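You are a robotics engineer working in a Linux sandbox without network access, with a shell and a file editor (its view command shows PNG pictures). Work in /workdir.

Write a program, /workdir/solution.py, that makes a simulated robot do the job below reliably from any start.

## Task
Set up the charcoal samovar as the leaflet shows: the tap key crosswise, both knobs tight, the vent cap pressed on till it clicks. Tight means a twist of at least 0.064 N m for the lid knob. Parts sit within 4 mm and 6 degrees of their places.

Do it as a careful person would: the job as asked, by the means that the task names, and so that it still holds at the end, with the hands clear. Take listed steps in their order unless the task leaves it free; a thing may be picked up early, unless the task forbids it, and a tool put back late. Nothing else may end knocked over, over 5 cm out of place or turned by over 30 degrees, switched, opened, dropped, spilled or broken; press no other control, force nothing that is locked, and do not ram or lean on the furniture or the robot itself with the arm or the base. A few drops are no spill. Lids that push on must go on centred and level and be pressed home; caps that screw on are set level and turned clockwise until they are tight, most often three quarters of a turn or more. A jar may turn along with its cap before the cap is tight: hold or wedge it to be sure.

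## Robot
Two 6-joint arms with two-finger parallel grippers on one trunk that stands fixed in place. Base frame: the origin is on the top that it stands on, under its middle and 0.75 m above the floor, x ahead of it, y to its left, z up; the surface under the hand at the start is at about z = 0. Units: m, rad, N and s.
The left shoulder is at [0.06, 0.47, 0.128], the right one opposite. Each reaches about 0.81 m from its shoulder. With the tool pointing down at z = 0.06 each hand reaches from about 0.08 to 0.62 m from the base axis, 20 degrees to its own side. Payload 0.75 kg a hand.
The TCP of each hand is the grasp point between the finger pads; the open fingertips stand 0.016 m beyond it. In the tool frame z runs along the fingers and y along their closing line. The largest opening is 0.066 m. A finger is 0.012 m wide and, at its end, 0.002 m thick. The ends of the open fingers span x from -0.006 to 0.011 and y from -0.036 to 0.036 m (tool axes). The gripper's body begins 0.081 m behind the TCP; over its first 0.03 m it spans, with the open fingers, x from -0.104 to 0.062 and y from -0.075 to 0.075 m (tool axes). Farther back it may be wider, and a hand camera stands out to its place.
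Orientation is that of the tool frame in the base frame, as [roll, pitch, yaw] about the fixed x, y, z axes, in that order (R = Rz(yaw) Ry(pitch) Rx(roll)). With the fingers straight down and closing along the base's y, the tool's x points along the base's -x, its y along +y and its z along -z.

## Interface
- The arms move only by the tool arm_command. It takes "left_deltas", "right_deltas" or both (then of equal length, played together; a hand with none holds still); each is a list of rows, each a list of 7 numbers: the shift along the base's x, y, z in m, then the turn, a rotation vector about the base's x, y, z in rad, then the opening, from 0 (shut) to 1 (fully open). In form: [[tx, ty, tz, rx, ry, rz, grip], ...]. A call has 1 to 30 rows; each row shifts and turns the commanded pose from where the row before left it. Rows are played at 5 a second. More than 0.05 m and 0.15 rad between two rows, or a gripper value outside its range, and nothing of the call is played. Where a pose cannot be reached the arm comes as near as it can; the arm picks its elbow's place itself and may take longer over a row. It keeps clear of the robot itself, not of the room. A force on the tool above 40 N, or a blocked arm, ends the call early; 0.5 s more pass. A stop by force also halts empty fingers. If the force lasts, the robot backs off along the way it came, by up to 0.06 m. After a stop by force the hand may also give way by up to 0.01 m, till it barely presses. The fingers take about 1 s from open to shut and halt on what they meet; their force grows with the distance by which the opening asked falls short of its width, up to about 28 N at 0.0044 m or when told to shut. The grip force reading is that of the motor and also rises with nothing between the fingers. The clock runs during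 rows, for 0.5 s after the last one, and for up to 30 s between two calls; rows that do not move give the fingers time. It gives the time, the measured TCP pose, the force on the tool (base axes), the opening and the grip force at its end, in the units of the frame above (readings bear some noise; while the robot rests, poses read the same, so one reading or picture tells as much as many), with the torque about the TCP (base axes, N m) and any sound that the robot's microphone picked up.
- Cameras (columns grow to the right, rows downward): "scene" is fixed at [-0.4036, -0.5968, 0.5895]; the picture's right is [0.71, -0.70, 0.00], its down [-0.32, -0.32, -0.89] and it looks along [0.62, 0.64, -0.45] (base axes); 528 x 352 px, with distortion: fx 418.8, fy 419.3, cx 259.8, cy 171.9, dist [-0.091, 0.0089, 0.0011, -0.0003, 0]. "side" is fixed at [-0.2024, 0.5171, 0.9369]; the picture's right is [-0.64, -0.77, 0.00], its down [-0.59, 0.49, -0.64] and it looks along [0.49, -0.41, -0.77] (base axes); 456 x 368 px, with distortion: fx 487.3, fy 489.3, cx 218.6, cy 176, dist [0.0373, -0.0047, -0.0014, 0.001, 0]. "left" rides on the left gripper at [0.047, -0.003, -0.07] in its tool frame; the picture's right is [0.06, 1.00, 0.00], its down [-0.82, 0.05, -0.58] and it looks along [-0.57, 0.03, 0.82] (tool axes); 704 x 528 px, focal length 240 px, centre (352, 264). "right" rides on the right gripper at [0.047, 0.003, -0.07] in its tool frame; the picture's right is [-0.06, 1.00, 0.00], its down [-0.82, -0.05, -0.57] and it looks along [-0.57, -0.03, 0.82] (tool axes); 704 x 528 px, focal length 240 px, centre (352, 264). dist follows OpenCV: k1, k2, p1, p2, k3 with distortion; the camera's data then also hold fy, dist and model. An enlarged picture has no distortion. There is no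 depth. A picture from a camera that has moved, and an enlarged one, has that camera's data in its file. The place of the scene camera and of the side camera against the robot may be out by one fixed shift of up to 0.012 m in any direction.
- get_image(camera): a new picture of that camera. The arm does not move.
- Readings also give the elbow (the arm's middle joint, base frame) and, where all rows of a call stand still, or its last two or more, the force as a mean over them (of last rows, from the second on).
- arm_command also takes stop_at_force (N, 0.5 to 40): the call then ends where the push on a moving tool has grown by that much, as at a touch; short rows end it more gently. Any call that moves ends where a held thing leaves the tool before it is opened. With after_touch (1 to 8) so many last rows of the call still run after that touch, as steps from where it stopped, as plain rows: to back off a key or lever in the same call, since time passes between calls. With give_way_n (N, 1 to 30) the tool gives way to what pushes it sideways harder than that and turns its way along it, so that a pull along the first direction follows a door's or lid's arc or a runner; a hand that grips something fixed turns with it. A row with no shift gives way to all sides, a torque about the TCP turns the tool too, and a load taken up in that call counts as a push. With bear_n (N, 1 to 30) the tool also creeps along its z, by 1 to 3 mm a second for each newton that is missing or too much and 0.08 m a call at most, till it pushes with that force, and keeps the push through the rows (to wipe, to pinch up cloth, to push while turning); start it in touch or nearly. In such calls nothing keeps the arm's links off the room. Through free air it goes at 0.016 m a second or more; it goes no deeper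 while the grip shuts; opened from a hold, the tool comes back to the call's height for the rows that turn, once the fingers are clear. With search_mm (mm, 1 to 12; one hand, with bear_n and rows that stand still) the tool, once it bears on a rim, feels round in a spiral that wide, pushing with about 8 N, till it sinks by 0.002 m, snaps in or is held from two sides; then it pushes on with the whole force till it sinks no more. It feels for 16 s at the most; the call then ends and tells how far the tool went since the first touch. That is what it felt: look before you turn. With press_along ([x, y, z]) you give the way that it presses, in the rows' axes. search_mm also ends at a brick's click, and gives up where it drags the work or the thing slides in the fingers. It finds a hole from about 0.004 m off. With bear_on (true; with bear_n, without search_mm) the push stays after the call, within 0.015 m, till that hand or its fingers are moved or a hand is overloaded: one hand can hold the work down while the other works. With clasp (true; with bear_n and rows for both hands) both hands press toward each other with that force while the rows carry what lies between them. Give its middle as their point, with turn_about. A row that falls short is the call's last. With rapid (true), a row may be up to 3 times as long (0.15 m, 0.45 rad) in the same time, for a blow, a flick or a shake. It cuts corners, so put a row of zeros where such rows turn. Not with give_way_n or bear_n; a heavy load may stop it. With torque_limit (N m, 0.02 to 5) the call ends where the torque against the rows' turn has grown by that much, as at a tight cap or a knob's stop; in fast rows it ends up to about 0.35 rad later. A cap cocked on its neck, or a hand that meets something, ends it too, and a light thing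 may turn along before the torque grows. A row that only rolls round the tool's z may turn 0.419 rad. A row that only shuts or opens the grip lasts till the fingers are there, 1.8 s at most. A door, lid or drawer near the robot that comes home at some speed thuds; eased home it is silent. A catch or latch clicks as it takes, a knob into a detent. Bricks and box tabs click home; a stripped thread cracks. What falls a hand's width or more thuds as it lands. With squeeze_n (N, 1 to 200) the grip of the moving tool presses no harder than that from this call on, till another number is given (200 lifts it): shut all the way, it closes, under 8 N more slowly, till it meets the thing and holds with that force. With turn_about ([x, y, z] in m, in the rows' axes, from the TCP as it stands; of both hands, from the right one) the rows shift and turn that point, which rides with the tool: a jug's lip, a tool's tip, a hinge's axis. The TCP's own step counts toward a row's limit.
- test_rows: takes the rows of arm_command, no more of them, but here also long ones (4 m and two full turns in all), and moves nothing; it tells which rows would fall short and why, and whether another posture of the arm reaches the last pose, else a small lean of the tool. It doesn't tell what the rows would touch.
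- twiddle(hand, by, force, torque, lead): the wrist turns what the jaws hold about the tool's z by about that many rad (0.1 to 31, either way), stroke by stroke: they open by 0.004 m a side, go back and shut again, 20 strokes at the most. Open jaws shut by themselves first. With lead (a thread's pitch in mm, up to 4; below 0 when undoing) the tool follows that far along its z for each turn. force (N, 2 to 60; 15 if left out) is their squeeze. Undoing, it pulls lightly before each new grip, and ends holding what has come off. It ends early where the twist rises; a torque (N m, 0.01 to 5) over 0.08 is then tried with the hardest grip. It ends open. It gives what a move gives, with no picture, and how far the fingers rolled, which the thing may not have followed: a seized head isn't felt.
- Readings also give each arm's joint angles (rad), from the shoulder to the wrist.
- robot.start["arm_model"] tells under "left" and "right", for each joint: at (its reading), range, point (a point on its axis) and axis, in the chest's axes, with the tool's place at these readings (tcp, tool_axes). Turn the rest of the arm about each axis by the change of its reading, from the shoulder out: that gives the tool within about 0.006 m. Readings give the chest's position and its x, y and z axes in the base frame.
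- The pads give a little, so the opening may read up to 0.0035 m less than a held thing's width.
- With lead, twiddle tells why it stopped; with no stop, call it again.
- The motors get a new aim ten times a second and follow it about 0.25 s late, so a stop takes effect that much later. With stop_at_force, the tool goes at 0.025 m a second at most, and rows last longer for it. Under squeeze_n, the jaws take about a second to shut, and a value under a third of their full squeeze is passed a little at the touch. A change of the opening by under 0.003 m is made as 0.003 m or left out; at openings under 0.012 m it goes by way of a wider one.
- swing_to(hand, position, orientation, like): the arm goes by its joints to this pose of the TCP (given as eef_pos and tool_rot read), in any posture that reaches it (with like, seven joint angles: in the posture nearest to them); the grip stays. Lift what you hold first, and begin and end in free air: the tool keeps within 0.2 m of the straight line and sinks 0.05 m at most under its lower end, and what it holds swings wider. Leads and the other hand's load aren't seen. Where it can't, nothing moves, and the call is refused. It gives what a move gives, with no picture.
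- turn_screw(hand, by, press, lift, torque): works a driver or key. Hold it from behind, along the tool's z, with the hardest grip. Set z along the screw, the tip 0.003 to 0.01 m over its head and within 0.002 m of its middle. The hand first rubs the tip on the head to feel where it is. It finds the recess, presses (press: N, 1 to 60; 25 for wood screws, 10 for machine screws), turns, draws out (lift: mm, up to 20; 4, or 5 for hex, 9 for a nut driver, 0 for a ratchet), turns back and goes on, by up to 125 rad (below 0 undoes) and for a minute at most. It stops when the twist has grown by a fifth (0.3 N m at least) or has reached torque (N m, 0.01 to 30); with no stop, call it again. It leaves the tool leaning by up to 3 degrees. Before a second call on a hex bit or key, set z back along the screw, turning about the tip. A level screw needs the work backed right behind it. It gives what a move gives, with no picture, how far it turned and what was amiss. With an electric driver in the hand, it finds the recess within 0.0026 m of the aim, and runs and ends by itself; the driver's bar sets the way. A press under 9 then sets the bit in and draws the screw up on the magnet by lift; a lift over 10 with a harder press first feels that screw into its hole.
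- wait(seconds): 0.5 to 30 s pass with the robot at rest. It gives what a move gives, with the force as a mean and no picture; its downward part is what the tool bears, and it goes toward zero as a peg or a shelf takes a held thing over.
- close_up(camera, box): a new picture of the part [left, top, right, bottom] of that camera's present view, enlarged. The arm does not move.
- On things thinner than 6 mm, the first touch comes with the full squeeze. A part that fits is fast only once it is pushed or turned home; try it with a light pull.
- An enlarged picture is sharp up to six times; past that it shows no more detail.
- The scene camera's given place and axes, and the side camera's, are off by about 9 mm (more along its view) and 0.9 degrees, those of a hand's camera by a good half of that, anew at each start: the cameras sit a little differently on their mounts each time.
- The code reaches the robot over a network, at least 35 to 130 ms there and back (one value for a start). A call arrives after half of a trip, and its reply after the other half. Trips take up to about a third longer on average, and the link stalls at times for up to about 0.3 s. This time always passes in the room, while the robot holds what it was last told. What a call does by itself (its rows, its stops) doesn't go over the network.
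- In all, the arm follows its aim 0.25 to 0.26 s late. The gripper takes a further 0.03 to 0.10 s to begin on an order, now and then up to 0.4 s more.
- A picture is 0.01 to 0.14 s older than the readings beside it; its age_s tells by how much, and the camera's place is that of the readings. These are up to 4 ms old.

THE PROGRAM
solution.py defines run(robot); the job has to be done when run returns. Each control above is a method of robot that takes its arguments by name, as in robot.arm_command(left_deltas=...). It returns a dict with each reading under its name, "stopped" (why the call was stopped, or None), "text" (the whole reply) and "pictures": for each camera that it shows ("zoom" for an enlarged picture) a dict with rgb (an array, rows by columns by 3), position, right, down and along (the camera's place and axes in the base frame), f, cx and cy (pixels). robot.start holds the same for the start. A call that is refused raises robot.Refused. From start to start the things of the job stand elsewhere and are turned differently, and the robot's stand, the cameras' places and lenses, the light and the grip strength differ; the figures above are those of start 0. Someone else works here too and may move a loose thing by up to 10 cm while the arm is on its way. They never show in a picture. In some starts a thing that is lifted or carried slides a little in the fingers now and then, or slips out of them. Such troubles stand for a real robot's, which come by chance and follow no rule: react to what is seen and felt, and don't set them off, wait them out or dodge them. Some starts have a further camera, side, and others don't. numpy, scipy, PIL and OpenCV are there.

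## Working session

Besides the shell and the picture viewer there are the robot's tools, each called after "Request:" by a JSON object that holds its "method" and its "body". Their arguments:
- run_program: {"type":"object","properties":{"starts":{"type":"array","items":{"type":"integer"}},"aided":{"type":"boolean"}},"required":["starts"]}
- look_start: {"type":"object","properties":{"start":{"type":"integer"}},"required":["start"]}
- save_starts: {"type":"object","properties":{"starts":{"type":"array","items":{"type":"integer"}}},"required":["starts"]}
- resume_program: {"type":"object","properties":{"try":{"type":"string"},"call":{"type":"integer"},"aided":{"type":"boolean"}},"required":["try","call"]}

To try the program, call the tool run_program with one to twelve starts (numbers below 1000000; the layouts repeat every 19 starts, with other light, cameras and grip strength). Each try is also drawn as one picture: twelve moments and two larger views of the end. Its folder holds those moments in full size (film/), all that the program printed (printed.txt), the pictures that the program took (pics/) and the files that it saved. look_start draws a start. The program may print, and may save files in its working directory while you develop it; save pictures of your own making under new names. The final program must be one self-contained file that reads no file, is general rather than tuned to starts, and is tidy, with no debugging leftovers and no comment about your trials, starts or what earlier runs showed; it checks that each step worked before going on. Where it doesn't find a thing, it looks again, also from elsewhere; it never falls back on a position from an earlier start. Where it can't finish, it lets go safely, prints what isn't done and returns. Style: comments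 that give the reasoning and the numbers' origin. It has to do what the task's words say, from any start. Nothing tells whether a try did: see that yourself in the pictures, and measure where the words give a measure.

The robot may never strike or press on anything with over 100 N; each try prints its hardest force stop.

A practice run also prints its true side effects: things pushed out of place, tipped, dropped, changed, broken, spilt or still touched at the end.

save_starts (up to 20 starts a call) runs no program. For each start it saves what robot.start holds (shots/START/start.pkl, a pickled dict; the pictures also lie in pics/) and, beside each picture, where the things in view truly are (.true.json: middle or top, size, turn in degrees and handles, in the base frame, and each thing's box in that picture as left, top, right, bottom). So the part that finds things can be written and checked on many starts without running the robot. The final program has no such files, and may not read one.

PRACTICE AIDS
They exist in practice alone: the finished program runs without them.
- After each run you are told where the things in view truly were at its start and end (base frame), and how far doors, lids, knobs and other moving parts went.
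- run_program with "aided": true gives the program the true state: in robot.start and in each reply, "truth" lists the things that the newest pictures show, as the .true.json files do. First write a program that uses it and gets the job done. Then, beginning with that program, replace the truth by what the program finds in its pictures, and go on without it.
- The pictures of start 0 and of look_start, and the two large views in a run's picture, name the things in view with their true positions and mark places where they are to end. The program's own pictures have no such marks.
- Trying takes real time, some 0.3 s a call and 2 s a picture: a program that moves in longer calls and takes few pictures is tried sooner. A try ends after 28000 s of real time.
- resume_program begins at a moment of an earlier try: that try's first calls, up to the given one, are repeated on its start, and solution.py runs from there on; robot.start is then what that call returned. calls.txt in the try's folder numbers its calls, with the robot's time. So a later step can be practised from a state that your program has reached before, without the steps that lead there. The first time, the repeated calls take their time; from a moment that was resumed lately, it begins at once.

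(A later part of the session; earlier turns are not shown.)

Request:
{"method": "run_program", "body": {"starts": [41,42,46,31,24,53,33,35]}}

```text
start 41: the program ran to its end; ended at 3563 s after 2070 calls; force stops 0; side effects: none; picture: runs/045_start41/film.png
truly, at the start (base frame, m): tap key middle [0.051, 0.15, 0.01], turned -100.0 degrees; ring lid middle [0.335, 0.197, 0.023], turned -90.0 degrees; samovar crown middle [0.154, 0.294, 0.026], turned -169.0 degrees; small teapot middle [0.369, -0.321, 0.046], turned 123.0 degrees; small teapot lid middle [0.214, -0.282, 0.024], turned -175.0 degrees; lid knob middle [0.134, -0.244, 0.02], turned -40.0 degrees; lid knob middle [0.201, -0.192, 0.021], turned 153.0 degrees; steam vent cap middle [0.225, -0.15, 0.019], turned -90.0 degrees; charcoal samovar middle [0.269, -0.025, 0.125], turned -90.0 degrees; tea board middle [0.275, -0.025, 0.017], turned -90.0 degrees; charcoal samovar leaflet middle [0.54, 0.275, 0.133], turned -90.0 degrees
truly, at the end (base frame, m): tap key middle [0.19, -0.024, 0.131], turned 89.0 degrees; ring lid middle [0.311, -0.026, 0.202], turned -90.0 degrees; samovar crown middle [0.31, -0.025, 0.236], turned 57.0 degrees; small teapot middle [0.309, -0.025, 0.286], turned -88.0 degrees; small teapot lid middle [0.308, -0.025, 0.332], turned -131.0 degrees; lid knob middle [0.311, -0.08, 0.214], turned -65.0 degrees; lid knob middle [0.311, 0.028, 0.214], turned -170.0 degrees; steam vent cap middle [0.259, -0.026, 0.209], turned -107.0 degrees; charcoal samovar leaflet middle [0.54, 0.275, 0.133], turned -90.0 degrees; scrap tray middle [0.035, 0.645, 0.014], turned -90.0 degrees
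 0.75
check crown [ 0.3 -0.   0.8] 0.25 0
Done: put the crown on
saved s10 at call 1840 t 3152.9
 inspect teapot [ 368.6 -318.9   44.9] 0.53 0.61
teapot 53.8 [309.  -23.4 248. ] right True 3.27 lean 25.0 [66. 66.]
 sight teapot [ 0.6 -0.1 -0.1  1.7 -5.8 -0.8] 0.69
 at [-0.1  0.2  0.6  3.6 -4.7  2.6]
 gap 52.9
 base crown [ 1.2  0.1 -1.  -2.9 -8.3 -0. ] 0.63
 locate teapot [-0.5  1.7 -0.1 -2.7  5.3  1.5] 0.56
 base crown [-0.9  0.5  0.6 -9.8  7.5 -0.1] 0.74
 locate teapot [  1.9   0.6  -0.1  11.8 -22.8 -11.6] 0.47
 hover [  0.3  -0.1  -0.1 -10.4   7.   -5.3]
 down [ 0.   0.8 -1.9  3.  -0.7  0.1]
 base crown [  0.5  -1.    0.3 -12.8  -8.4   0.1] 0.73
 locate teapot [-0.3 -2.   3.2  2.8  5.7  4. ] 0.55
 miss [-0.5 -2.3  4.8] 0.37
 base crown [-0.8  0.8 -0.2 13.8 12.1 -0.1] 0.64
 locate teapot [ 0.4  1.5  2.  -4.7 -4.  -7.3] 0.48
 hover [-0.3 -0.1 -0.6 -2.  -4.4  1.2]
 down [-0.9 -1.2 -1.8 -9.2 -3.1 -5.1]
 base crown [  0.8  -0.3   0.4 -10.6  -9.3   0.1] 0.72
 locate teapot [-1.2 -0.1 -1.5  3.  12.8 13.7] 0.59
 miss [-0.8  1.  -0.1] 1.15
 base crown [  0.   -0.7   0.4   5.  -10.9   0.2] 0.63
 locate teapot [ -0.1  -1.8   0.2 -18.4 -13.1   9.4] 0.61
check teapot [-0.6  0.1 -0.3] 0.41 1.61
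Done: put the teapot on
saved s11 at call 1963 t 3375.8
 inspect teapot lid [ 213.7 -281.    24. ] 0.29 0.79
teapot lid 18.0 [308.8 -22.8 316.5] right True 2.7 lean 30.0 [48. 48.]
 sight teapot lid [ 0.8  0.2 -0.5 -1.2 -1.5  0. ] 0.76
 at [ 0.1 -0.1  0.1  1.  -4.1 -6.1]
 gap 16.3
 base teapot [ 0.6  0.6 -0.6  1.4 -6.6 -7.6] 0.74
 locate teapot lid [-0.2  0.4 -0.4  9.5  3.2  0. ] 0.73
 base teapot [ 0.4  0.4  0.2  1.7 -3.7  1.2] 0.7
 locate teapot lid [ 0.1 -0.   0.7 -8.9 -1.6 -0. ] 0.6
 hover [ 0.7 -0.1 -0.6 -1.4 -3.  -2.7]
 down [ 1.4 -0.1 -0.4 -6.8 -3.5 -4.6]
 base teapot [-1.1 -0.9  0.5 -6.7  3.4 24.8] 0.74
 locate teapot lid [ -0.5  -2.    0.8 -54.4   7.2   0.2] 0.62
 miss [-1.  -1.4  0.7] 2.79
 base teapot [-0.2  0.5  0.4 11.1  1.4 -0.3] 0.7
 locate teapot lid [  0.4   0.3  -0.5  44.2 -11.9   0.1] 0.67
check teapot lid [-0.6 -0.8 -0.2] 0.21 0
 base crown [  0.2   0.2   0.2  10.  -11.8   0.3] 0.65
 locate teapot [ 0.2  0.6  0.3  5.  -4.5 -1.4] 0.61
check teapot [-0.5  1.3  0.3] 0.55 2.57
Done: put the teapot's lid on
saved s12 at call 2059 t 3538.8
 base samovar [ 0.8 -0.   2.6  0.  -0.   3. ] 0.6
 locate tap key [  0.1   0.4  -0.3   0.1   6.7 -18.5] 0.68
check tap key [-0.6  1.5 -2.2] 1.19 -0.7
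Done: see that the tap key is still crosswise
saved s13 at call 2068 t 3556.6

start 42: the program ran to its end; ended at 3005 s after 1741 calls; force stops 0; side effects: none; picture: runs/045_start42/film.png
truly, at the start (base frame, m): tap key middle [0.235, 0.176, 0.039], turned 144.0 degrees; ring lid middle [0.369, 0.284, 0.023], turned 173.0 degrees; samovar crown middle [0.22, 0.27, 0.028], turned -40.0 degrees; small teapot middle [0.34, -0.208, 0.046], turned 6.0 degrees; small teapot lid middle [0.224, -0.348, 0.021], turned -38.0 degrees; lid knob middle [0.215, -0.12, 0.024], turned -90.0 degrees; lid knob middle [0.215, -0.18, 0.024], turned -90.0 degrees; steam vent cap middle [0.182, -0.24, 0.017], turned -147.0 degrees; charcoal samovar middle [0.319, -0.025, 0.125], turned -90.0 degrees; tea board middle [0.325, -0.025, 0.017], turned -90.0 degrees; charcoal samovar leaflet middle [0.594, 0.291, 0.133], turned -89.0 degrees
truly, at the end (base frame, m): tap key middle [0.242, -0.025, 0.131], turned 90.0 degrees; ring lid middle [0.362, -0.024, 0.202], turned -89.0 degrees; samovar crown middle [0.362, -0.025, 0.236], turned -99.0 degrees; small teapot middle [0.363, -0.026, 0.286], turned -90.0 degrees; small teapot lid middle [0.362, -0.026, 0.332], turned -98.0 degrees; lid knob middle [0.361, 0.03, 0.214], turned -11.0 degrees; lid knob middle [0.363, -0.078, 0.214], turned -95.0 degrees; steam vent cap middle [0.31, -0.025, 0.209], turned 169.0 degrees; scrap tray middle [0.085, 0.645, 0.014], turned -90.0 degrees
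7  2.8 -0.1] 0.59
 hover [ 0.  -1.   0.3  2.7  3.  -7. ]
 down [ 0.1  0.1  1.  -4.8  2.  -0.4]
 base samovar [ 0.3 -0.1 -0.  -0.   0.   0.5] 0.71
 locate crown [  0.1   0.8   4.1 -11.1  -4.6  -0. ] 0.77
 miss [-0.3  0.8  3.1] 0.52
 base samovar [-0.4  0.6  0.1  0.   0.  -4.4] 0.69
 locate crown [ 0.2 -0.1 -2.6  7.4  3.6  0. ] 0.7
check crown [0.4 0.  0.4] 0.19 0
Done: put the crown on
saved s10 at call 1543 t 2653.5
 inspect teapot [ 344.1 -204.8   47.4] 0.13 0.67
teapot 53.8 [363.4 -20.9 249.5] right True 3.63 lean 35.0 [66. 66.]
 sight teapot [ 0.3 -0.1  0.6  1.9  3.5  1.8] 0.75
 at [ 0.3 -0.2  1.4 -4.5 -1.5 -7.3]
 gap 53.2
 base crown [ 0.2 -0.8 -0.2 -5.2 -0.9 -0. ] 0.63
 locate teapot [  0.8  -0.9  -1.9 -16.9  -2.5  -0.6] 0.57
 base crown [ 0.4 -0.3 -0.5  0.5 -5.9  0. ] 0.6
 locate teapot [-0.8  0.   2.  11.6 16.3  8.4] 0.49
 hover [ 0.1  0.5  1.5 -0.7 -3.6  0.3]
 down [-0.9 -1.3 -0.3 -5.5 -3.5 -6.1]
 base crown [-0.2 -0.  -0.4 -0.3  8.7 -0. ] 0.67
 locate teapot [-1.5 -0.1  1.7  5.5 -2.9 -4.4] 0.61
 miss [-0.7  1.2  2.4] 0.63
 base crown [ -1.   -0.4   1.  -14.3  11.4  -0.1] 0.61
 locate teapot [  1.8  -1.7  -1.3 -16.9 -10.1 -14.6] 0.58
check teapot [ 1.8 -0.5  0.1] 0.65 -0.73
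Done: put the teapot on
saved s11 at call 1645 t 2823.3
 inspect teapot lid [ 229.5 -349.5   21.8] 13.94 0.78
teapot lid 18.0 [364.4 -21.8 317.8] right True 2.87 lean 35.0 [48. 48.]
 sight teapot lid [-0.2 -0.1 -1.1  0.7  1.9  0.5] 0.9
 at [-0.2  0.3  1.  -2.2 -2.4 -0.1]
 gap 16.6
 base teapot [ 0.1  0.3  0.1  4.3  4.8 17.5] 0.77
 locate teapot lid [ 1.4 -0.7  1.1 -3.4  2.3 -0. ] 0.71
 base teapot [-0.3 -0.2 -0.  -0.7  2.6  1.3] 0.69
 locate teapot lid [ -0.5   1.    1.7  -0.  -39.2   0. ] 0.56
 hover [ -0.2   0.7   1.8 -11.1   3.   -2.5]
 down [-0.6  0.2 -0.4 -2.3 -5.4 -4.4]
 base teapot [-0.3 -0.2  0.5  2.2 -5.1 -9.9] 0.72
 locate teapot lid [ -2.5  -0.5   1.3 -31.5  -5.    0.2] 0.65
 miss [-1.2 -0.3  1.1] 1.67
 base teapot [-0.7 -0.9  0.2 -1.7 -1.2  2.8] 0.73
 locate teapot lid [ 0.3 -1.  -1.3 24.7 -5.2  0.1] 0.7
check teapot lid [-0.1 -0.5 -0.4] 0.37 0
 base crown [-0.5  0.   1.7 -1.2 11.3 -0.2] 0.67
 locate teapot [-0.8  0.2 -0.3  1.6 12.5  0.1] 0.63
check teapot [-0.  -1.3 -1. ] 0.22 -0.06
Done: put the teapot's lid on
saved s12 at call 1730 t 2975.9
 base samovar [ 0.9 -1.3  0.4  0.   0.  -2.3] 0.57
 locate tap key [ 2.8  1.4  0.8 19.1 -2.9 -2.2] 0.64
check tap key [ 0.8  0.9 -1.4] 1.96 -179.92
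Done: see that the tap key is still crosswise
saved s13 at call 1739 t 2998.0

start 46: the program ran to its end; ended at 2687 s after 1518 calls; force stops 0; side effects: none; picture: runs/045_start46/film.png
truly, at the start (base frame, m): tap key middle [0.078, -0.206, 0.01], turned 35.0 degrees; ring lid middle [0.351, 0.254, 0.023], turned 175.0 degrees; samovar crown middle [0.178, 0.279, 0.028], turned -104.0 degrees; small teapot middle [0.395, -0.287, 0.046], turned 129.0 degrees; small teapot lid middle [0.243, -0.299, 0.024], turned -123.0 degrees; lid knob middle [0.129, -0.17, 0.02], turned 72.0 degrees; lid knob middle [0.245, -0.203, 0.021], turned -5.0 degrees; steam vent cap middle [0.13, -0.135, 0.016], turned -60.0 degrees; charcoal samovar leaflet middle [0.547, 0.228, 0.133], turned -90.0 degrees; charcoal samovar middle [0.269, -0.025, 0.125], turned -90.0 degrees
truly, at the end (base frame, m): tap key middle [0.192, -0.024, 0.131], turned -92.0 degrees; ring lid middle [0.312, -0.029, 0.202], turned -92.0 degrees; samovar crown middle [0.311, -0.028, 0.236], turned -164.0 degrees; small teapot middle [0.313, -0.029, 0.286], turned -92.0 degrees; small teapot lid middle [0.313, -0.03, 0.332], turned -79.0 degrees; lid knob middle [0.314, 0.025, 0.214], turned 156.0 degrees; lid knob middle [0.31, -0.083, 0.214], turned -70.0 degrees; steam vent cap middle [0.26, -0.027, 0.21], turned 152.0 degrees; scrap tray middle [0.035, 0.645, 0.014], turned -90.0 degrees; charcoal samovar leaflet middle [0.547, 0.228, 0.133], turned -90.0 degrees
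 3.2  3.4 38.1 -0.1] 0.51
 hover [-0.1 -0.1  0.1 -1.8  5.9 -3.8]
 down [-0.9  0.2  2.  -3.4 -0.6 -3.8]
 base samovar [ 0.  -0.1 -0.3 -0.   0.  -1.2] 0.65
 locate crown [ -0.7   1.1   4.3  17.  -23.   -0.1] 0.76
 miss [0.1 1.  2.6] 1.74
 base samovar [-0.6 -0.6  0.6 -0.   0.  -1.3] 0.64
 locate crown [ -1.3  -1.2  -2.3 -21.9  26.9   0.1] 0.74
check crown [-0.6  0.3 -0.2] 0.27 0
Done: put the crown on
saved s10 at call 1308 t 2326.6
 inspect teapot [ 398.7 -292.5   42.9] 0.52 0.62
teapot 53.8 [315.7 -31.3 245.9] right True 3.27 lean 25.0 [66. 66.]
 sight teapot [ 0.  -0.  -1.  -1.  -2.8 -1.6] 0.66
 at [0.  0.  2.1 7.8 4.3 0.3]
 gap 53.2
 base crown [ 0.6  0.7 -0.9 -4.4 -7.3  0. ] 0.53
 locate teapot [-0.2  1.3 -3.  -3.4  4.6 -4.1] 0.52
 base crown [-0.5  0.2 -0.2  3.9  8.9 -0. ] 0.67
 locate teapot [-0.8 -1.2 -1.  -1.2  1.8  2.4] 0.54
 hover [ -0.8   0.9   1.9 -10.8   7.4  -5. ]
 down [-2.6  1.1 -1.2 -7.7 10.3 -0.6]
 base crown [  1.3  -0.6   0.5   1.1 -22.1  -0. ] 0.73
 locate teapot [-0.5 -0.8  1.9  5.2 -3.2 -6.8] 0.61
 miss [ 1.6 -1.3  2.6] 1.07
 base crown [-1.1 -0.6  0.  -7.6 25.4 -0.1] 0.71
 locate teapot [ -0.4   0.1  -1.7 -18.2  25.6   5.3] 0.59
check teapot [ 1.5 -0.8  0.9] 0.76 -0.06
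Done: put the teapot on
saved s11 at call 1414 t 2502.6
 inspect teapot lid [ 245.9 -303.    21.5] 0.36 0.72
teapot lid 18.0 [318.4 -31.9 314.5] right True 2.7 lean 30.0 [48. 48.]
 sight teapot lid [ 0.9  0.4  0.7  1.4 -1.7 -0. ] 0.85
 at [-0.3 -0.1 -0.1 -1.  -3.5  6.4]
 gap 16.3
 base teapot [  0.6  -0.3  -0.8  -1.5  -7.9 -10.2] 0.71
 locate teapot lid [-0.7 -0.1 -0.3 -0.9  9.8  0. ] 0.76
 base teapot [-0.1 -0.1  0.2 -0.   3.6  2.4] 0.67
 locate teapot lid [-1.   0.2  1.   1.8 30.  -0. ] 0.58
 hover [-0.1  0.5  0.   0.6  4.8  1.7]
 down [ 0.2  0.6 -0.1  3.8  2.6 -0.5]
 base teapot [ 0.3 -0.6  0.9  2.4  1.6 -1.3] 0.69
 locate teapot lid [  1.   -1.6   2.2   1.2 -32.2   0.1] 0.71
 miss [ 0.4 -1.3  1.3] 2.0
 base teapot [-0.2  0.6  0.5  4.1 -6.   7. ] 0.75
 locate teapot lid [-0.9  0.7 -1.2  0.9 41.3 -0.1] 0.69
check teapot lid [ 0.1 -1.  -0.4] 0.38 0
 base crown [ 0.5 -0.5 -0.1  6.8 -4.3 -0. ] 0.62
 locate teapot [-0.9  0.3 -0.6  1.   9.7  0.6] 0.56
check teapot [ 0.8 -0.4  1.2] 0.76 -0.15
Done: put the teapot's lid on
saved s12 at call 1505 t 2660.3
 base samovar [-0.2  1.   2.2  0.  -0.   8. ] 0.57
 locate tap key [ 2.5 -1.4  0.  -3.1  0.6 -9.7] 0.7
check tap key [ 0.2  0.4 -1.9] 0.64 -0.38
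Done: see that the tap key is still crosswise
saved s13 at call 1516 t 2680.7

start 31: the program ran to its end; ended at 2950 s after 1640 calls; force stops 0; side effects: none; picture: runs/045_start31/film.png
truly, at the start (base frame, m): tap key middle [0.247, 0.218, 0.018], turned -25.0 degrees; ring lid middle [0.407, 0.284, 0.023], turned -90.0 degrees; samovar crown middle [0.195, 0.345, 0.025], turned 114.0 degrees; small teapot middle [0.497, -0.188, 0.042], turned 30.0 degrees; small teapot lid middle [0.244, -0.248, 0.024], turned 134.0 degrees; lid knob middle [0.285, -0.178, 0.02], turned 119.0 degrees; lid knob middle [0.102, 0.048, 0.013], turned 159.0 degrees; steam vent cap middle [0.193, 0.169, 0.016], turned 3.0 degrees; charcoal samovar middle [0.319, 0.025, 0.125], turned -90.0 degrees; tea board middle [0.325, 0.025, 0.017], turned -90.0 degrees; charcoal samovar leaflet middle [0.59, 0.325, 0.133], turned -90.0 degrees
truly, at the end (base frame, m): tap key middle [0.241, 0.026, 0.131], turned -90.0 degrees; ring lid middle [0.361, 0.025, 0.202], turned -89.0 degrees; samovar crown middle [0.361, 0.024, 0.236], turned -36.0 degrees; small teapot middle [0.36, 0.023, 0.286], turned -91.0 degrees; small teapot lid middle [0.36, 0.022, 0.332], turned -179.0 degrees; lid knob middle [0.362, -0.029, 0.214], turned -86.0 degrees; lid knob middle [0.36, 0.079, 0.214], turned 128.0 degrees; steam vent cap middle [0.309, 0.024, 0.21], turned -172.0 degrees; charcoal samovar leaflet middle [0.59, 0.325, 0.133], turned -90.0 degrees; scrap tray middle [0.085, 0.695, 0.014], turned -90.0 degrees
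ght True 3.16 lean 45.0 [48. 48.]
 sight teapot lid [ 0.2 -0.1 -0.4  3.4  1.   0. ] 0.82
 at [-0.6  0.5  1.  -1.3 -0.4  2.5]
 gap 16.6
   # 1452 arm_command stopped in row 6 (right hand): the held thing left the tool; the commanded pose is now the measured one
Mishap: the right arm was stopped: stopped in row 6 (right hand): the held thing left the tool; the commanded pose is now the measured one
review [ 0.2  0.3 -0.5  0.   0.   7.5] 0.45
 base crown [ -0.6  -0.6   1.1 -14.5   0.6  -0.2] 0.68
 locate teapot [ -0.7   0.9   0.7   8.6  -0.1 -14.1] 0.61
check teapot [-0.4 -0.6  0.6] 0.43 -1.01
 inspect teapot lid [ 262.1 -236.5   24.1] 0.11 0.81
teapot lid 18.0 [360.9  23.6 317.3] right True 3.16 lean 45.0 [48. 48.]
 sight teapot lid [ 0.2 -0.1  0.   0.5 -0.4  0. ] 0.82
 at [ 0.2 -0.4  0.1 -4.5 -2.8 -3.6]
 gap 16.6
 base teapot [ 0.  -0.6 -0.2 -5.5  0.8  6.8] 0.73
 locate teapot lid [-1.1 -0.6  0.6  7.9  3.9  0. ] 0.68
 base teapot [-0.1  0.2  0.3  3.7 -0.1  1.9] 0.71
 locate teapot lid [  0.9  -1.5   1.8 -13.3  -6.1   0.1] 0.56
 hover [-0.1  0.  -0.9  1.1  3.8  1.1]
 down [-0.   0.  -1.4  5.6 -1.2 -0.9]
 base teapot [ 0.6  0.2  0.3  3.1 -6.7  2.6] 0.74
 locate teapot lid [ -0.3  -0.6   2.9 -29.8 -12.4   0. ] 0.62
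 miss [-0.3 -0.6  4. ] 2.13
 base teapot [ 0.  -0.3 -0.4 -4.2 -0.4 -2.3] 0.73
 locate teapot lid [  0.2  -2.2   2.1  10.9 -29.6  -0.1] 0.5
 hover [  0.3   0.3   0.5 -20.7   6.2  -7.1]
 down [-1.1  1.5 -1.5 -8.7  0.7  1.8]
 base teapot [-0.1  0.2  0.7 -1.1 -2.1 -2.2] 0.76
 locate teapot lid [ -2.2   0.2   5.2 -29.9   6.4  -0. ] 0.55
 miss [-0.9 -1.6  6. ] 1.26
 base teapot [-0.  -0.2 -0.5 -1.   2.   2. ] 0.73
 locate teapot lid [ 1.3  0.6  0.6 64.8 33.1  0.1] 0.73
 hover [ -0.2   0.5  -0.3 -20.6  15.9   1.4]
 down [  0.5  -0.   -0.7 -10.1   5.9   1.2]
 base teapot [-0.7 -0.1  0.3 -0.2  8.5 -0.9] 0.82
 locate teapot lid [-0.1 -1.1 -0.4  1.7  2.3  0. ] 0.69
 miss [-0.5 -0.9 -0. ] 0.71
 base teapot [-0.4 -0.5 -0.1 -6.9  5.1 -6.5] 0.71
 locate teapot lid [ -0.2  -0.2  -0.1 -12.6   2.   -0. ] 0.73
check teapot lid [-0.7 -1.1 -0. ] 0.1 0
 base crown [-0.2  0.6  0.   8.   1.9  0.1] 0.73
 locate teapot [-0.3  0.7  0.2  7.5 -0.4  1.1] 0.62
check teapot [-1.3 -1.3  1.2] 0.03 -0.86
Done: put the teapot's lid on
saved s12 at call 1627 t 2922.0
 base samovar [ 0.3 -0.4  1.4 -0.  -0.  -0.6] 0.6
 locate tap key [ 1.1  0.5  0.2 -2.1 -1.8 -6.2] 0.74
check tap key [ 0.  -0.6 -1.5] 0.94 0.34
Done: see that the tap key is still crosswise
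saved s13 at call 1638 t 2943.4

start 24: the program ran to its end; ended at 3155 s after 1763 calls; force stops 0; side effects: none; picture: runs/045_start24/film.png
truly, at the start (base frame, m): tap key middle [0.23, 0.1, 0.041], turned -90.0 degrees; ring lid middle [0.385, 0.197, 0.023], turned -90.0 degrees; samovar crown middle [0.247, 0.253, 0.028], turned 134.0 degrees; small teapot middle [0.459, -0.309, 0.046], turned 124.0 degrees; small teapot lid middle [0.271, -0.252, 0.024], turned -46.0 degrees; lid knob middle [0.093, -0.189, 0.013], turned -136.0 degrees; lid knob middle [0.199, -0.188, 0.02], turned -32.0 degrees; steam vent cap middle [0.28, -0.18, 0.016], turned -48.0 degrees; charcoal samovar middle [0.319, -0.025, 0.125], turned -90.0 degrees; tea board middle [0.325, -0.025, 0.017], turned -90.0 degrees; charcoal samovar leaflet middle [0.59, 0.275, 0.133], turned -90.0 degrees
truly, at the end (base frame, m): tap key middle [0.241, -0.023, 0.131], turned -90.0 degrees; ring lid middle [0.362, -0.024, 0.202], turned -90.0 degrees; samovar crown middle [0.361, -0.024, 0.236], turned 72.0 degrees; small teapot middle [0.36, -0.023, 0.286], turned -92.0 degrees; small teapot lid middle [0.36, -0.022, 0.332], turned -4.0 degrees; lid knob middle [0.362, -0.078, 0.214], turned 15.0 degrees; lid knob middle [0.362, 0.03, 0.214], turned 176.0 degrees; steam vent cap middle [0.31, -0.024, 0.209], turned 152.0 degrees; scrap tray middle [0.085, 0.645, 0.014], turned -90.0 degrees
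2.2 -2.5 -2.7 10.9  0. ] 0.73
check crown [0.4 0.4 0.5] 0.15 0
Done: put the crown on
saved s10 at call 1499 t 2680.8
 inspect teapot [ 468.9 -306.    45. ] 0.37 0.61
teapot 53.8 [370.3 -21.4 248. ] right True 3.63 lean 35.0 [66. 66.]
 sight teapot [ 0.3 -0.2  0.3 -1.7  2.3 -1.5] 0.71
 at [-0.6 -0.2  0.9  2.3  0.4 -1.2]
 gap 53.2
 base crown [ 0.4  0.2 -0.3 -9.2 -4.7 -0. ] 0.61
 locate teapot [-0.4  1.  -0.4 11.9 -8.5 17.9] 0.52
 base crown [-0.2 -0.3 -0.7 -7.3  5.9 -0. ] 0.72
 locate teapot [ -0.2   1.4   3.2   9.2   4.2 -14.4] 0.46
 hover [-0.   0.6 -0.8  4.5 -0.5  4.6]
 down [ 0.6  0.1  0.4  3.4 -3.8 -1.8]
 base crown [ 0.2 -0.2  0.6 -5.8 -3.8  0. ] 0.78
 locate teapot [  0.5  -2.1   1.8   0.7 -10.1   8.1] 0.57
 miss [-0.3 -2.2  0.8] 0.39
 base crown [-0.6 -2.   1.6 -3.9  5.  -0.1] 0.62
 locate teapot [-0.1 -1.3 -1.1 -2.   2.9 -5.1] 0.63
check teapot [ 0.1 -1.7 -1.9] 0.33 0.27
Done: put the teapot on
saved s11 at call 1598 t 2864.4
 inspect teapot lid [ 280.4 -250.    23.9] 0.38 0.82
teapot lid 18.0 [370.1 -24.2 315.5] right True 2.87 lean 35.0 [48. 48.]
 sight teapot lid [ 0.5  0.2 -0.4 -2.  -1.6  0. ] 0.81
 at [-0.  -0.1  2.1 -1.4  3.8 -3.1]
 gap 16.4
 base teapot [ 0.4  0.5  0.7  1.9 -0.5  3.9] 0.72
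 locate teapot lid [-0.5  0.4 -3.1 -4.6  4.9 -0. ] 0.71
 base teapot [ 0.2  0.2  0.  -9.5  3.   0.7] 0.71
 locate teapot lid [  0.6  -0.8   0.1   5.9 -28.6  -0. ] 0.55
 hover [  1.2  -0.4  -2.2 -21.7   2.7  -7.9]
 down [-0.9  0.2  1.4 11.6 -8.7 -2.7]
 base teapot [-0.1  0.2  0.2 16.1 -3.4  8.8] 0.73
 locate teapot lid [-1.1 -0.8  2.6 -6.3 26.9 -0.3] 0.76
 miss [ 0.2 -0.   1. ] 2.29
 base teapot [ -2.1   1.9   0.1 -10.3   2.1  -5.1] 0.59
 locate teapot lid [ -2.8   3.6  -1.2   5.3 -29.9   0.4] 0.6
check teapot lid [-0.7  1.  -0.3] 0.79 0
 base crown [-0.6  0.6  0.1 -6.2 19.8 -0.5] 0.66
 locate teapot [  0.7   0.8  -0.4   8.8  -5.6 -55.9] 0.56
check teapot [-0.8  1.  -1.3] 0.46 -2.45
Done: put the teapot's lid on
saved s12 at call 1703 t 3044.2
 base samovar [  0.5  -1.8   0.4  -0.   -0.  -14. ] 0.56
 locate tap key [  0.2   2.1  -1.  -26.5  -4.5 -16.6] 0.69
check tap key [ 0.2  0.  -1.3] 0.55 -176.99
swivel left 3.92 lean 90.0 [35.5 21.5]
 sight tap key [-0.7  0.1  0.7  1.9  7.6  0.1] 0.75
 at [ 1.3  1.  -0.1  0.6 -0.9  7.1]
 gap 5.2
 base samovar [-0.4  1.1  0.4  0.  -0.   6.6] 0.62
 locate tap key [ 0.5  0.1 -1.   3.6 -3.1 -6.9] 0.73
check tap key [-0.5  0.4 -1.4] 0.32 -179.31
Done: see that the tap key is still crosswise
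saved s13 at call 1761 t 3149.0

start 53: the program ran to its end; ended at 1618 s after 905 calls; force stops 0; side effects: sam knob1 is still touched; picture: runs/045_start53/film.png
truly, at the start (base frame, m): tap key middle [0.18, 0.176, 0.041], turned 18.0 degrees; ring lid middle [0.296, 0.316, 0.023], turned -34.0 degrees; samovar crown middle [0.127, 0.257, 0.028], turned 162.0 degrees; small teapot middle [0.385, -0.19, 0.046], turned -111.0 degrees; small teapot lid middle [0.209, -0.226, 0.024], turned -117.0 degrees; lid knob middle [0.054, -0.03, 0.012], turned 66.0 degrees; lid knob middle [0.2, -0.129, 0.021], turned 14.0 degrees; steam vent cap middle [0.236, -0.111, 0.017], turned -82.0 degrees; charcoal samovar middle [0.269, 0.025, 0.125], turned -90.0 degrees; tea board middle [0.275, 0.025, 0.017], turned -90.0 degrees; charcoal samovar leaflet middle [0.54, 0.325, 0.133], turned -90.0 degrees
truly, at the end (base frame, m): tap key middle [0.191, 0.024, 0.131], turned -90.0 degrees; ring lid middle [0.309, 0.024, 0.202], turned -90.0 degrees; samovar crown middle [0.127, 0.257, 0.028], turned 162.0 degrees; small teapot middle [0.385, -0.191, 0.046], turned -111.0 degrees; small teapot lid middle [0.209, -0.226, 0.024], turned -117.0 degrees; lid knob middle [0.049, -0.034, 0.012], turned 141.0 degrees; lid knob middle [0.31, -0.03, 0.214], turned -79.0 degrees; steam vent cap middle [0.236, -0.115, 0.016], turned -93.0 degrees; tea board middle [0.275, 0.025, 0.017], turned -90.0 degrees; charcoal samovar middle [0.269, 0.024, 0.125], turned -90.0 degrees; charcoal samovar leaflet middle [0.54, 0.325, 0.133], turned -90.0 degrees
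.9] 0.73
check ring lid [-1.1  0.2  0.1] 0.52 0.49
Done: set the ring lid straight
saved s5 at call 783 t 1376.9
 recount vent cap 0.37
 inspect vent cap [ 234.  -115.8   15.2] 88.59 0.82
 inspect second knob [ 52.1 -29.7  11.1] 74.38 0.77
second knob 16.0 [306.1 275.8  13.3] left False 9.43 lean 90.0 [24. 46.]
 sight second knob [ 0.5 -1.9  0.1  0.2  0.   0.6] 0.83
 at [-0.6 -0.2 -3.2 11.6  6.1 -0.6]
 gap 14.3
   # 836 arm_command stopped in row 4 (left hand): the held thing left the tool; the commanded pose is now the measured one
Mishap: the left arm was stopped: stopped in row 4 (left hand): the held thing left the tool; the commanded pose is now the measured one
review [-0.3  0.6  1.3  0.  -0.   4.5] 0.41
 base samovar [ 0.8 -1.4 -1.7 -0.   0.  -2.7] 0.61
 locate ring lid [ 0.4 -1.  -1.5 -1.3 -3.5 -9.5] 0.68
check ring lid [-1.4  0.5  0.3] 0.33 0.1
 inspect second knob [ 46.9 -34.9  12.1] 91.98 0.78
second knob 32.1 [ 150.6 -193.3   19.1] right False 7.48 lean 90.0 [62.1 62.1]
 sight second knob [-0.1  0.7 -0.1  2.6 -2.4  2.2] 0.76
 at [-0.3 -0.2 -0.2 -0.7  0.8  2.1]
 gap 31.3
   # 898 ["right hand out of reach, approached as far as the arm can: row 1 (row 1: the arm would meet the robot's body; short by 0.015 m and 0.017 rad)"]
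Mishap: the right arm was stopped: it fell short
Mishap: the right arm was stopped: right hand would fall short: row 1, 2, 3, 4, 6, 7, 8 (row 1: the arm would meet the robot's body; short by 0.005 m and 0.017 rad; no clear posture reaches the last pose from here; it does with the tool turned by [-0.175, -0.192, -0.017] rad about the base axes)
Mishap: the right arm was stopped: right hand would fall short: row 1, 2, 3, 4, 7, 8 (row 1: the arm would meet the robot's body; short by 0.005 m and 0.017 rad; no clear posture reaches the last pose from here)
Mishap: the right arm was stopped: right hand would fall short: row 1, 12 (row 1: the arm would meet the robot's body; short by 0.007 m and 0.017 rad; no clear posture reaches the last pose from here)
Mishap: the right arm was stopped: right hand would fall short: row 1, 2, 3, 4, 5, 6, 7, 8, 9, 10, 14, 15, 16, 17, 18, 19 (row 1: the arm would meet the robot's body; short by 0.012 m and 0.035 rad; no clear posture reaches the last pose from here)
Not done: screw the second knob tight; set the ring lid straight again; press the vent cap on; see that the ring lid is still straight; put the crown on; put the teapot on; put the teapot's lid on; see that the tap key is still crosswise

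start 33: the program ran to its end; ended at 3058 s after 1754 calls; force stops 0; side effects: none; picture: runs/045_start33/film.png
truly, at the start (base frame, m): tap key middle [0.189, 0.236, 0.039], turned 28.0 degrees; ring lid middle [0.385, 0.297, 0.023], turned -90.0 degrees; samovar crown middle [0.248, 0.327, 0.028], turned -19.0 degrees; small teapot middle [0.37, -0.194, 0.046], turned -90.0 degrees; small teapot lid middle [0.256, -0.243, 0.022], turned -33.0 degrees; lid knob middle [0.209, -0.069, 0.021], turned -59.0 degrees; lid knob middle [0.169, 0.089, 0.014], turned -132.0 degrees; steam vent cap middle [0.253, -0.114, 0.017], turned 23.0 degrees; charcoal samovar leaflet middle [0.59, 0.375, 0.133], turned -90.0 degrees; charcoal samovar middle [0.319, 0.075, 0.125], turned -90.0 degrees; tea board middle [0.325, 0.075, 0.017], turned -90.0 degrees
truly, at the end (base frame, m): tap key middle [0.242, 0.078, 0.131], turned -91.0 degrees; ring lid middle [0.36, 0.079, 0.202], turned -88.0 degrees; samovar crown middle [0.36, 0.078, 0.236], turned -90.0 degrees; small teapot middle [0.36, 0.076, 0.286], turned -90.0 degrees; small teapot lid middle [0.359, 0.076, 0.332], turned 86.0 degrees; lid knob middle [0.362, 0.025, 0.214], turned -112.0 degrees; lid knob middle [0.359, 0.133, 0.214], turned 35.0 degrees; steam vent cap middle [0.308, 0.078, 0.209], turned -157.0 degrees; charcoal samovar leaflet middle [0.59, 0.375, 0.133], turned -90.0 degrees; charcoal samovar middle [0.321, 0.078, 0.125], turned -90.0 degrees
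0.2  2.   9.9 16.4 -0.5]
 down [ 0.3 -0.2  0.6 -5.2  5.4 -1. ]
 base samovar [ 0.2 -1.9  1.2 -0.   0.  -9.9] 0.71
 locate crown [  1.   -0.6   3.9   5.5 -29.8  -0.1] 0.77
 miss [0.6 1.5 2.1] 2.11
 base samovar [-0.2 -0.3 -0.3 -0.  -0.  -3.2] 0.78
 locate crown [ -0.6  -0.8  -2.  -16.8  31.7  -0.3] 0.81
check crown [0.2 1.1 0.4] 0.4 0
Done: put the crown on
saved s10 at call 1547 t 2690.9
 recount teapot lid 0.37
 inspect teapot [382.5 -93.7  47.3] 0.06 0.66
teapot 53.8 [362.5  82.7 249.7] right True 4.14 lean 50.0 [66. 66.]
 sight teapot [-0.4  0.6  0.   1.9  2.7 -3.1] 0.65
 at [ 0.3  0.3  0.  -3.4  5.6  0.9]
 gap 53.3
 base crown [-0.1  0.1 -0.3  1.1 -5.4  0. ] 0.64
 locate teapot [ -0.4  -2.6  -1.2 -10.7   0.6   7.3] 0.55
 base crown [ -1.   -1.    0.5 -18.9  -5.6  -0.1] 0.71
 locate teapot [ -1.    0.3   1.3  14.3  -0.4 -16.3] 0.52
 hover [  0.5  -0.2   0.7 -11.2   3.7  -3.2]
 down [ 0.2  1.3 -1.4 -3.4 -3.8  4.1]
 base crown [-0.2 -0.9  1.   6.  -1.9  0.1] 0.71
 locate teapot [ 0.6 -2.   2.5 17.  -8.1 -6.3] 0.53
 miss [ 0.6 -2.2  2.9] 1.2
 base crown [ 0.4 -0.1 -1.8 10.3 -6.6  0.3] 0.6
 locate teapot [ -0.8   0.8  -3.8 -23.4  -0.3   6.6] 0.67
check teapot [-0.4 -0.9  0.8] 0.31 -0.21
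Done: put the teapot on
saved s11 at call 1644 t 2866.7
 inspect teapot lid [ 260.8 -243.1   22.1] 15.4 0.82
teapot lid 18.0 [360.4  80.  318.1] right True 3.41 lean 55.0 [48. 48.]
 sight teapot lid [-0.2 -0.6 -0.4 -6.  -1.1 -0.3] 0.79
 at [-0.1  0.2  2.2 -2.8 12.8 -7.5]
 gap 16.4
 base teapot [-0.5  1.2  0.8 -3.2  2.8 -3.6] 0.72
 locate teapot lid [-2.2 -3.2  0.1  6.9 17.6 -0. ] 0.63
 base teapot [ 0.3 -0.4 -0.4  1.9 -2.2  8.4] 0.7
 locate teapot lid [  0.5  -1.4   0.7 -13.4  -1.3   0. ] 0.71
 hover [ 0.2  0.5 -0.2  0.   3.7 -3.2]
 down [-0.2 -0.4 -0.4  2.7 -1.9  1.9]
 base teapot [-0.   0.4  0.4 10.2 -0.7 -1.9] 0.73
 locate teapot lid [-0.4 -1.5  1.1 -9.3 10.2  0.1] 0.68
 miss [-0.2 -0.8  1.1] 0.98
 base teapot [ 0.2 -1.2 -0.1 -8.1  2.9  5.2] 0.74
 locate teapot lid [  0.2  -0.6  -1.5  13.3 -13.   -0. ] 0.75
check teapot lid [-0.3 -0.7 -0.2] 0.09 0
 base crown [ 0.   0.2  0.4  2.3 -1.9  0.1] 0.69
 locate teapot [  1.2   0.1   0.2   1.3 -24.8  -4.4] 0.59
check teapot [ 0.7 -1.   1.1] 1.53 -0.0
Done: put the teapot's lid on
saved s12 at call 1743 t 3032.6
 base samovar [ 0.6 -0.2  1.3 -0.  -0.  -8. ] 0.6
 locate tap key [ 1.3  3.2 -0.1 10.3  2.4  4.9] 0.76
check tap key [-0.  -0.1 -1.5] 0.37 -0.91
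Done: see that the tap key is still crosswise
saved s13 at call 1752 t 3051.8

start 35: the program ran to its end; ended at 2845 s after 1695 calls; force stops 0; side effects: none; picture: runs/045_start35/film.png
truly, at the start (base frame, m): tap key middle [0.18, 0.1, 0.041], turned -90.0 degrees; ring lid middle [0.33, 0.259, 0.023], turned -116.0 degrees; samovar crown middle [0.127, 0.27, 0.025], turned -115.0 degrees; small teapot middle [0.316, -0.315, 0.046], turned -58.0 degrees; small teapot lid middle [0.15, -0.267, 0.024], turned -111.0 degrees; lid knob middle [0.165, -0.12, 0.024], turned -90.0 degrees; lid knob middle [0.094, 0.048, 0.013], turned -165.0 degrees; steam vent cap middle [0.217, -0.193, 0.016], turned -39.0 degrees; charcoal samovar middle [0.269, -0.025, 0.125], turned -90.0 degrees; tea board middle [0.275, -0.025, 0.017], turned -90.0 degrees; charcoal samovar leaflet middle [0.542, 0.291, 0.133], turned -90.0 degrees
truly, at the end (base frame, m): tap key middle [0.189, -0.023, 0.131], turned -91.0 degrees; ring lid middle [0.31, -0.024, 0.202], turned -89.0 degrees; samovar crown middle [0.308, -0.025, 0.236], turned 149.0 degrees; small teapot middle [0.309, -0.027, 0.286], turned -90.0 degrees; small teapot lid middle [0.309, -0.027, 0.332], turned -68.0 degrees; lid knob middle [0.311, -0.078, 0.214], turned 167.0 degrees; lid knob middle [0.31, 0.03, 0.214], turned -153.0 degrees; steam vent cap middle [0.258, -0.025, 0.209], turned -30.0 degrees; charcoal samovar leaflet middle [0.542, 0.291, 0.133], turned -90.0 degrees
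 11.9  0. ] 0.68
 hover [ 0.3  0.8 -0.6 -4.7  1.4  1.6]
 down [-0.4 -0.5 -1.9  6.2 -4.3 -2. ]
 base samovar [-0.   0.   0.2  0.   0.  -2.6] 0.7
 locate crown [ -0.7  -1.8   2.3 -74.8 -25.7   0.4] 0.73
 miss [-0.2 -1.3  3.9] 4.8
 base samovar [-0.   0.6 -0.2  0.  -0.   4.5] 0.74
 locate crown [-0.6  1.9 -3.9 80.9 24.4 -0.2] 0.76
check crown [-0.8  0.   0.2] 0.17 0
Done: put the crown on
saved s10 at call 1490 t 2510.2
 inspect teapot [ 315.6 -313.2   45. ] 0.14 0.68
teapot 53.8 [307.1 -22.7 247.2] right True 3.27 lean 25.0 [66. 66.]
 sight teapot [ 0.1 -0.1  0.3 -0.4  0.7 -1.3] 0.73
 at [ 0.4 -0.3  0.9 -3.3 -8.  -8.7]
 gap 52.9
 base crown [-0.4 -0.4  0.3 -8.2  1.1  0. ] 0.68
 locate teapot [ 0.7 -0.6  0.1 -2.8 -6.   3.7] 0.65
 base crown [-0.2 -0.8 -0.4 -5.5  4.1 -0. ] 0.71
 locate teapot [ 0.4 -1.   2.6 -1.9 -6.  -1.2] 0.49
 hover [ 0.5  0.2  1.3 -2.9 -0.3 -4.2]
 down [-1.1  0.1 -0.1  2.4 -4.   4.1]
 base crown [-0.2 -1.  -0.3 -9.6  2.9  0. ] 0.66
 locate teapot [ 0.1  1.2  2.5 25.1 -4.1 -2.9] 0.59
 miss [1.3 1.8 2.9] 1.3
 base crown [ 0.5  1.7  0.7 11.4 12.4 -0.4] 0.65
 locate teapot [  0.6  -2.   -2.8 -30.8  -1.    1.1] 0.63
check teapot [ 1.  -1.6 -0.6] 0.47 -0.33
Done: put the teapot on
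saved s11 at call 1584 t 2659.5
 inspect teapot lid [ 149.4 -266.3   24. ] 0.27 0.82
teapot lid 18.0 [308.4 -23.9 315.2] right True 2.7 lean 30.0 [48. 48.]
 sight teapot lid [ 0.6 -0.4 -0.3  2.   2.  -0. ] 0.85
 at [ -0.4  -0.1   0.7   2.9 -11.7  -5.7]
 gap 16.2
 base teapot [-0.7 -0.1  0.7  4.4  1.8 -0.8] 0.75
 locate teapot lid [-0.2 -0.6  0.7  9.4  0.3  0. ] 0.7
 base teapot [-0.  -0.5  0.1 -2.5  1.5 -0.3] 0.74
 locate teapot lid [  0.3  -0.1   1.   -4.2 -14.7  -0.1] 0.6
 hover [ 0.5 -0.2  0.4 -7.1 -2.1 -4.9]
 down [-0.3  0.4  1.   7.9 -6.8  1.3]
 base teapot [-0.3  0.6  0.8  6.1  1.7  1.6] 0.78
 locate teapot lid [ -0.8  -1.3   2.6 -49.4  14.7   0.2] 0.69
 miss [-0.4 -1.8  0.8] 3.5
 base teapot [ 0.1 -0.2 -0.9 -4.5 -3.   7.4] 0.74
 locate teapot lid [  0.1   1.   -1.9  54.6 -17.5  -0.2] 0.73
check teapot lid [-0.2 -0.9 -0.3] 0.27 0
 base crown [-0.3  0.3  0.1 15.1 -1.3 -0.3] 0.65
 locate teapot [ 0.   0.3 -0.   1.4 -3.7 -1.5] 0.58
check teapot [ 0.5 -1.3  0. ] 0.24 0.04
Done: put the teapot's lid on
saved s12 at call 1684 t 2818.6
 base samovar [  0.2  -0.7   1.4  -0.   -0.  -10.4] 0.61
 locate tap key [ -0.4   2.   -0.3  -9.3  -4.8 -13.4] 0.75
check tap key [-0.1  0.1 -1.6] 0.04 -179.19
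Done: see that the tap key is still crosswise
saved s13 at call 1693 t 2838.1
```

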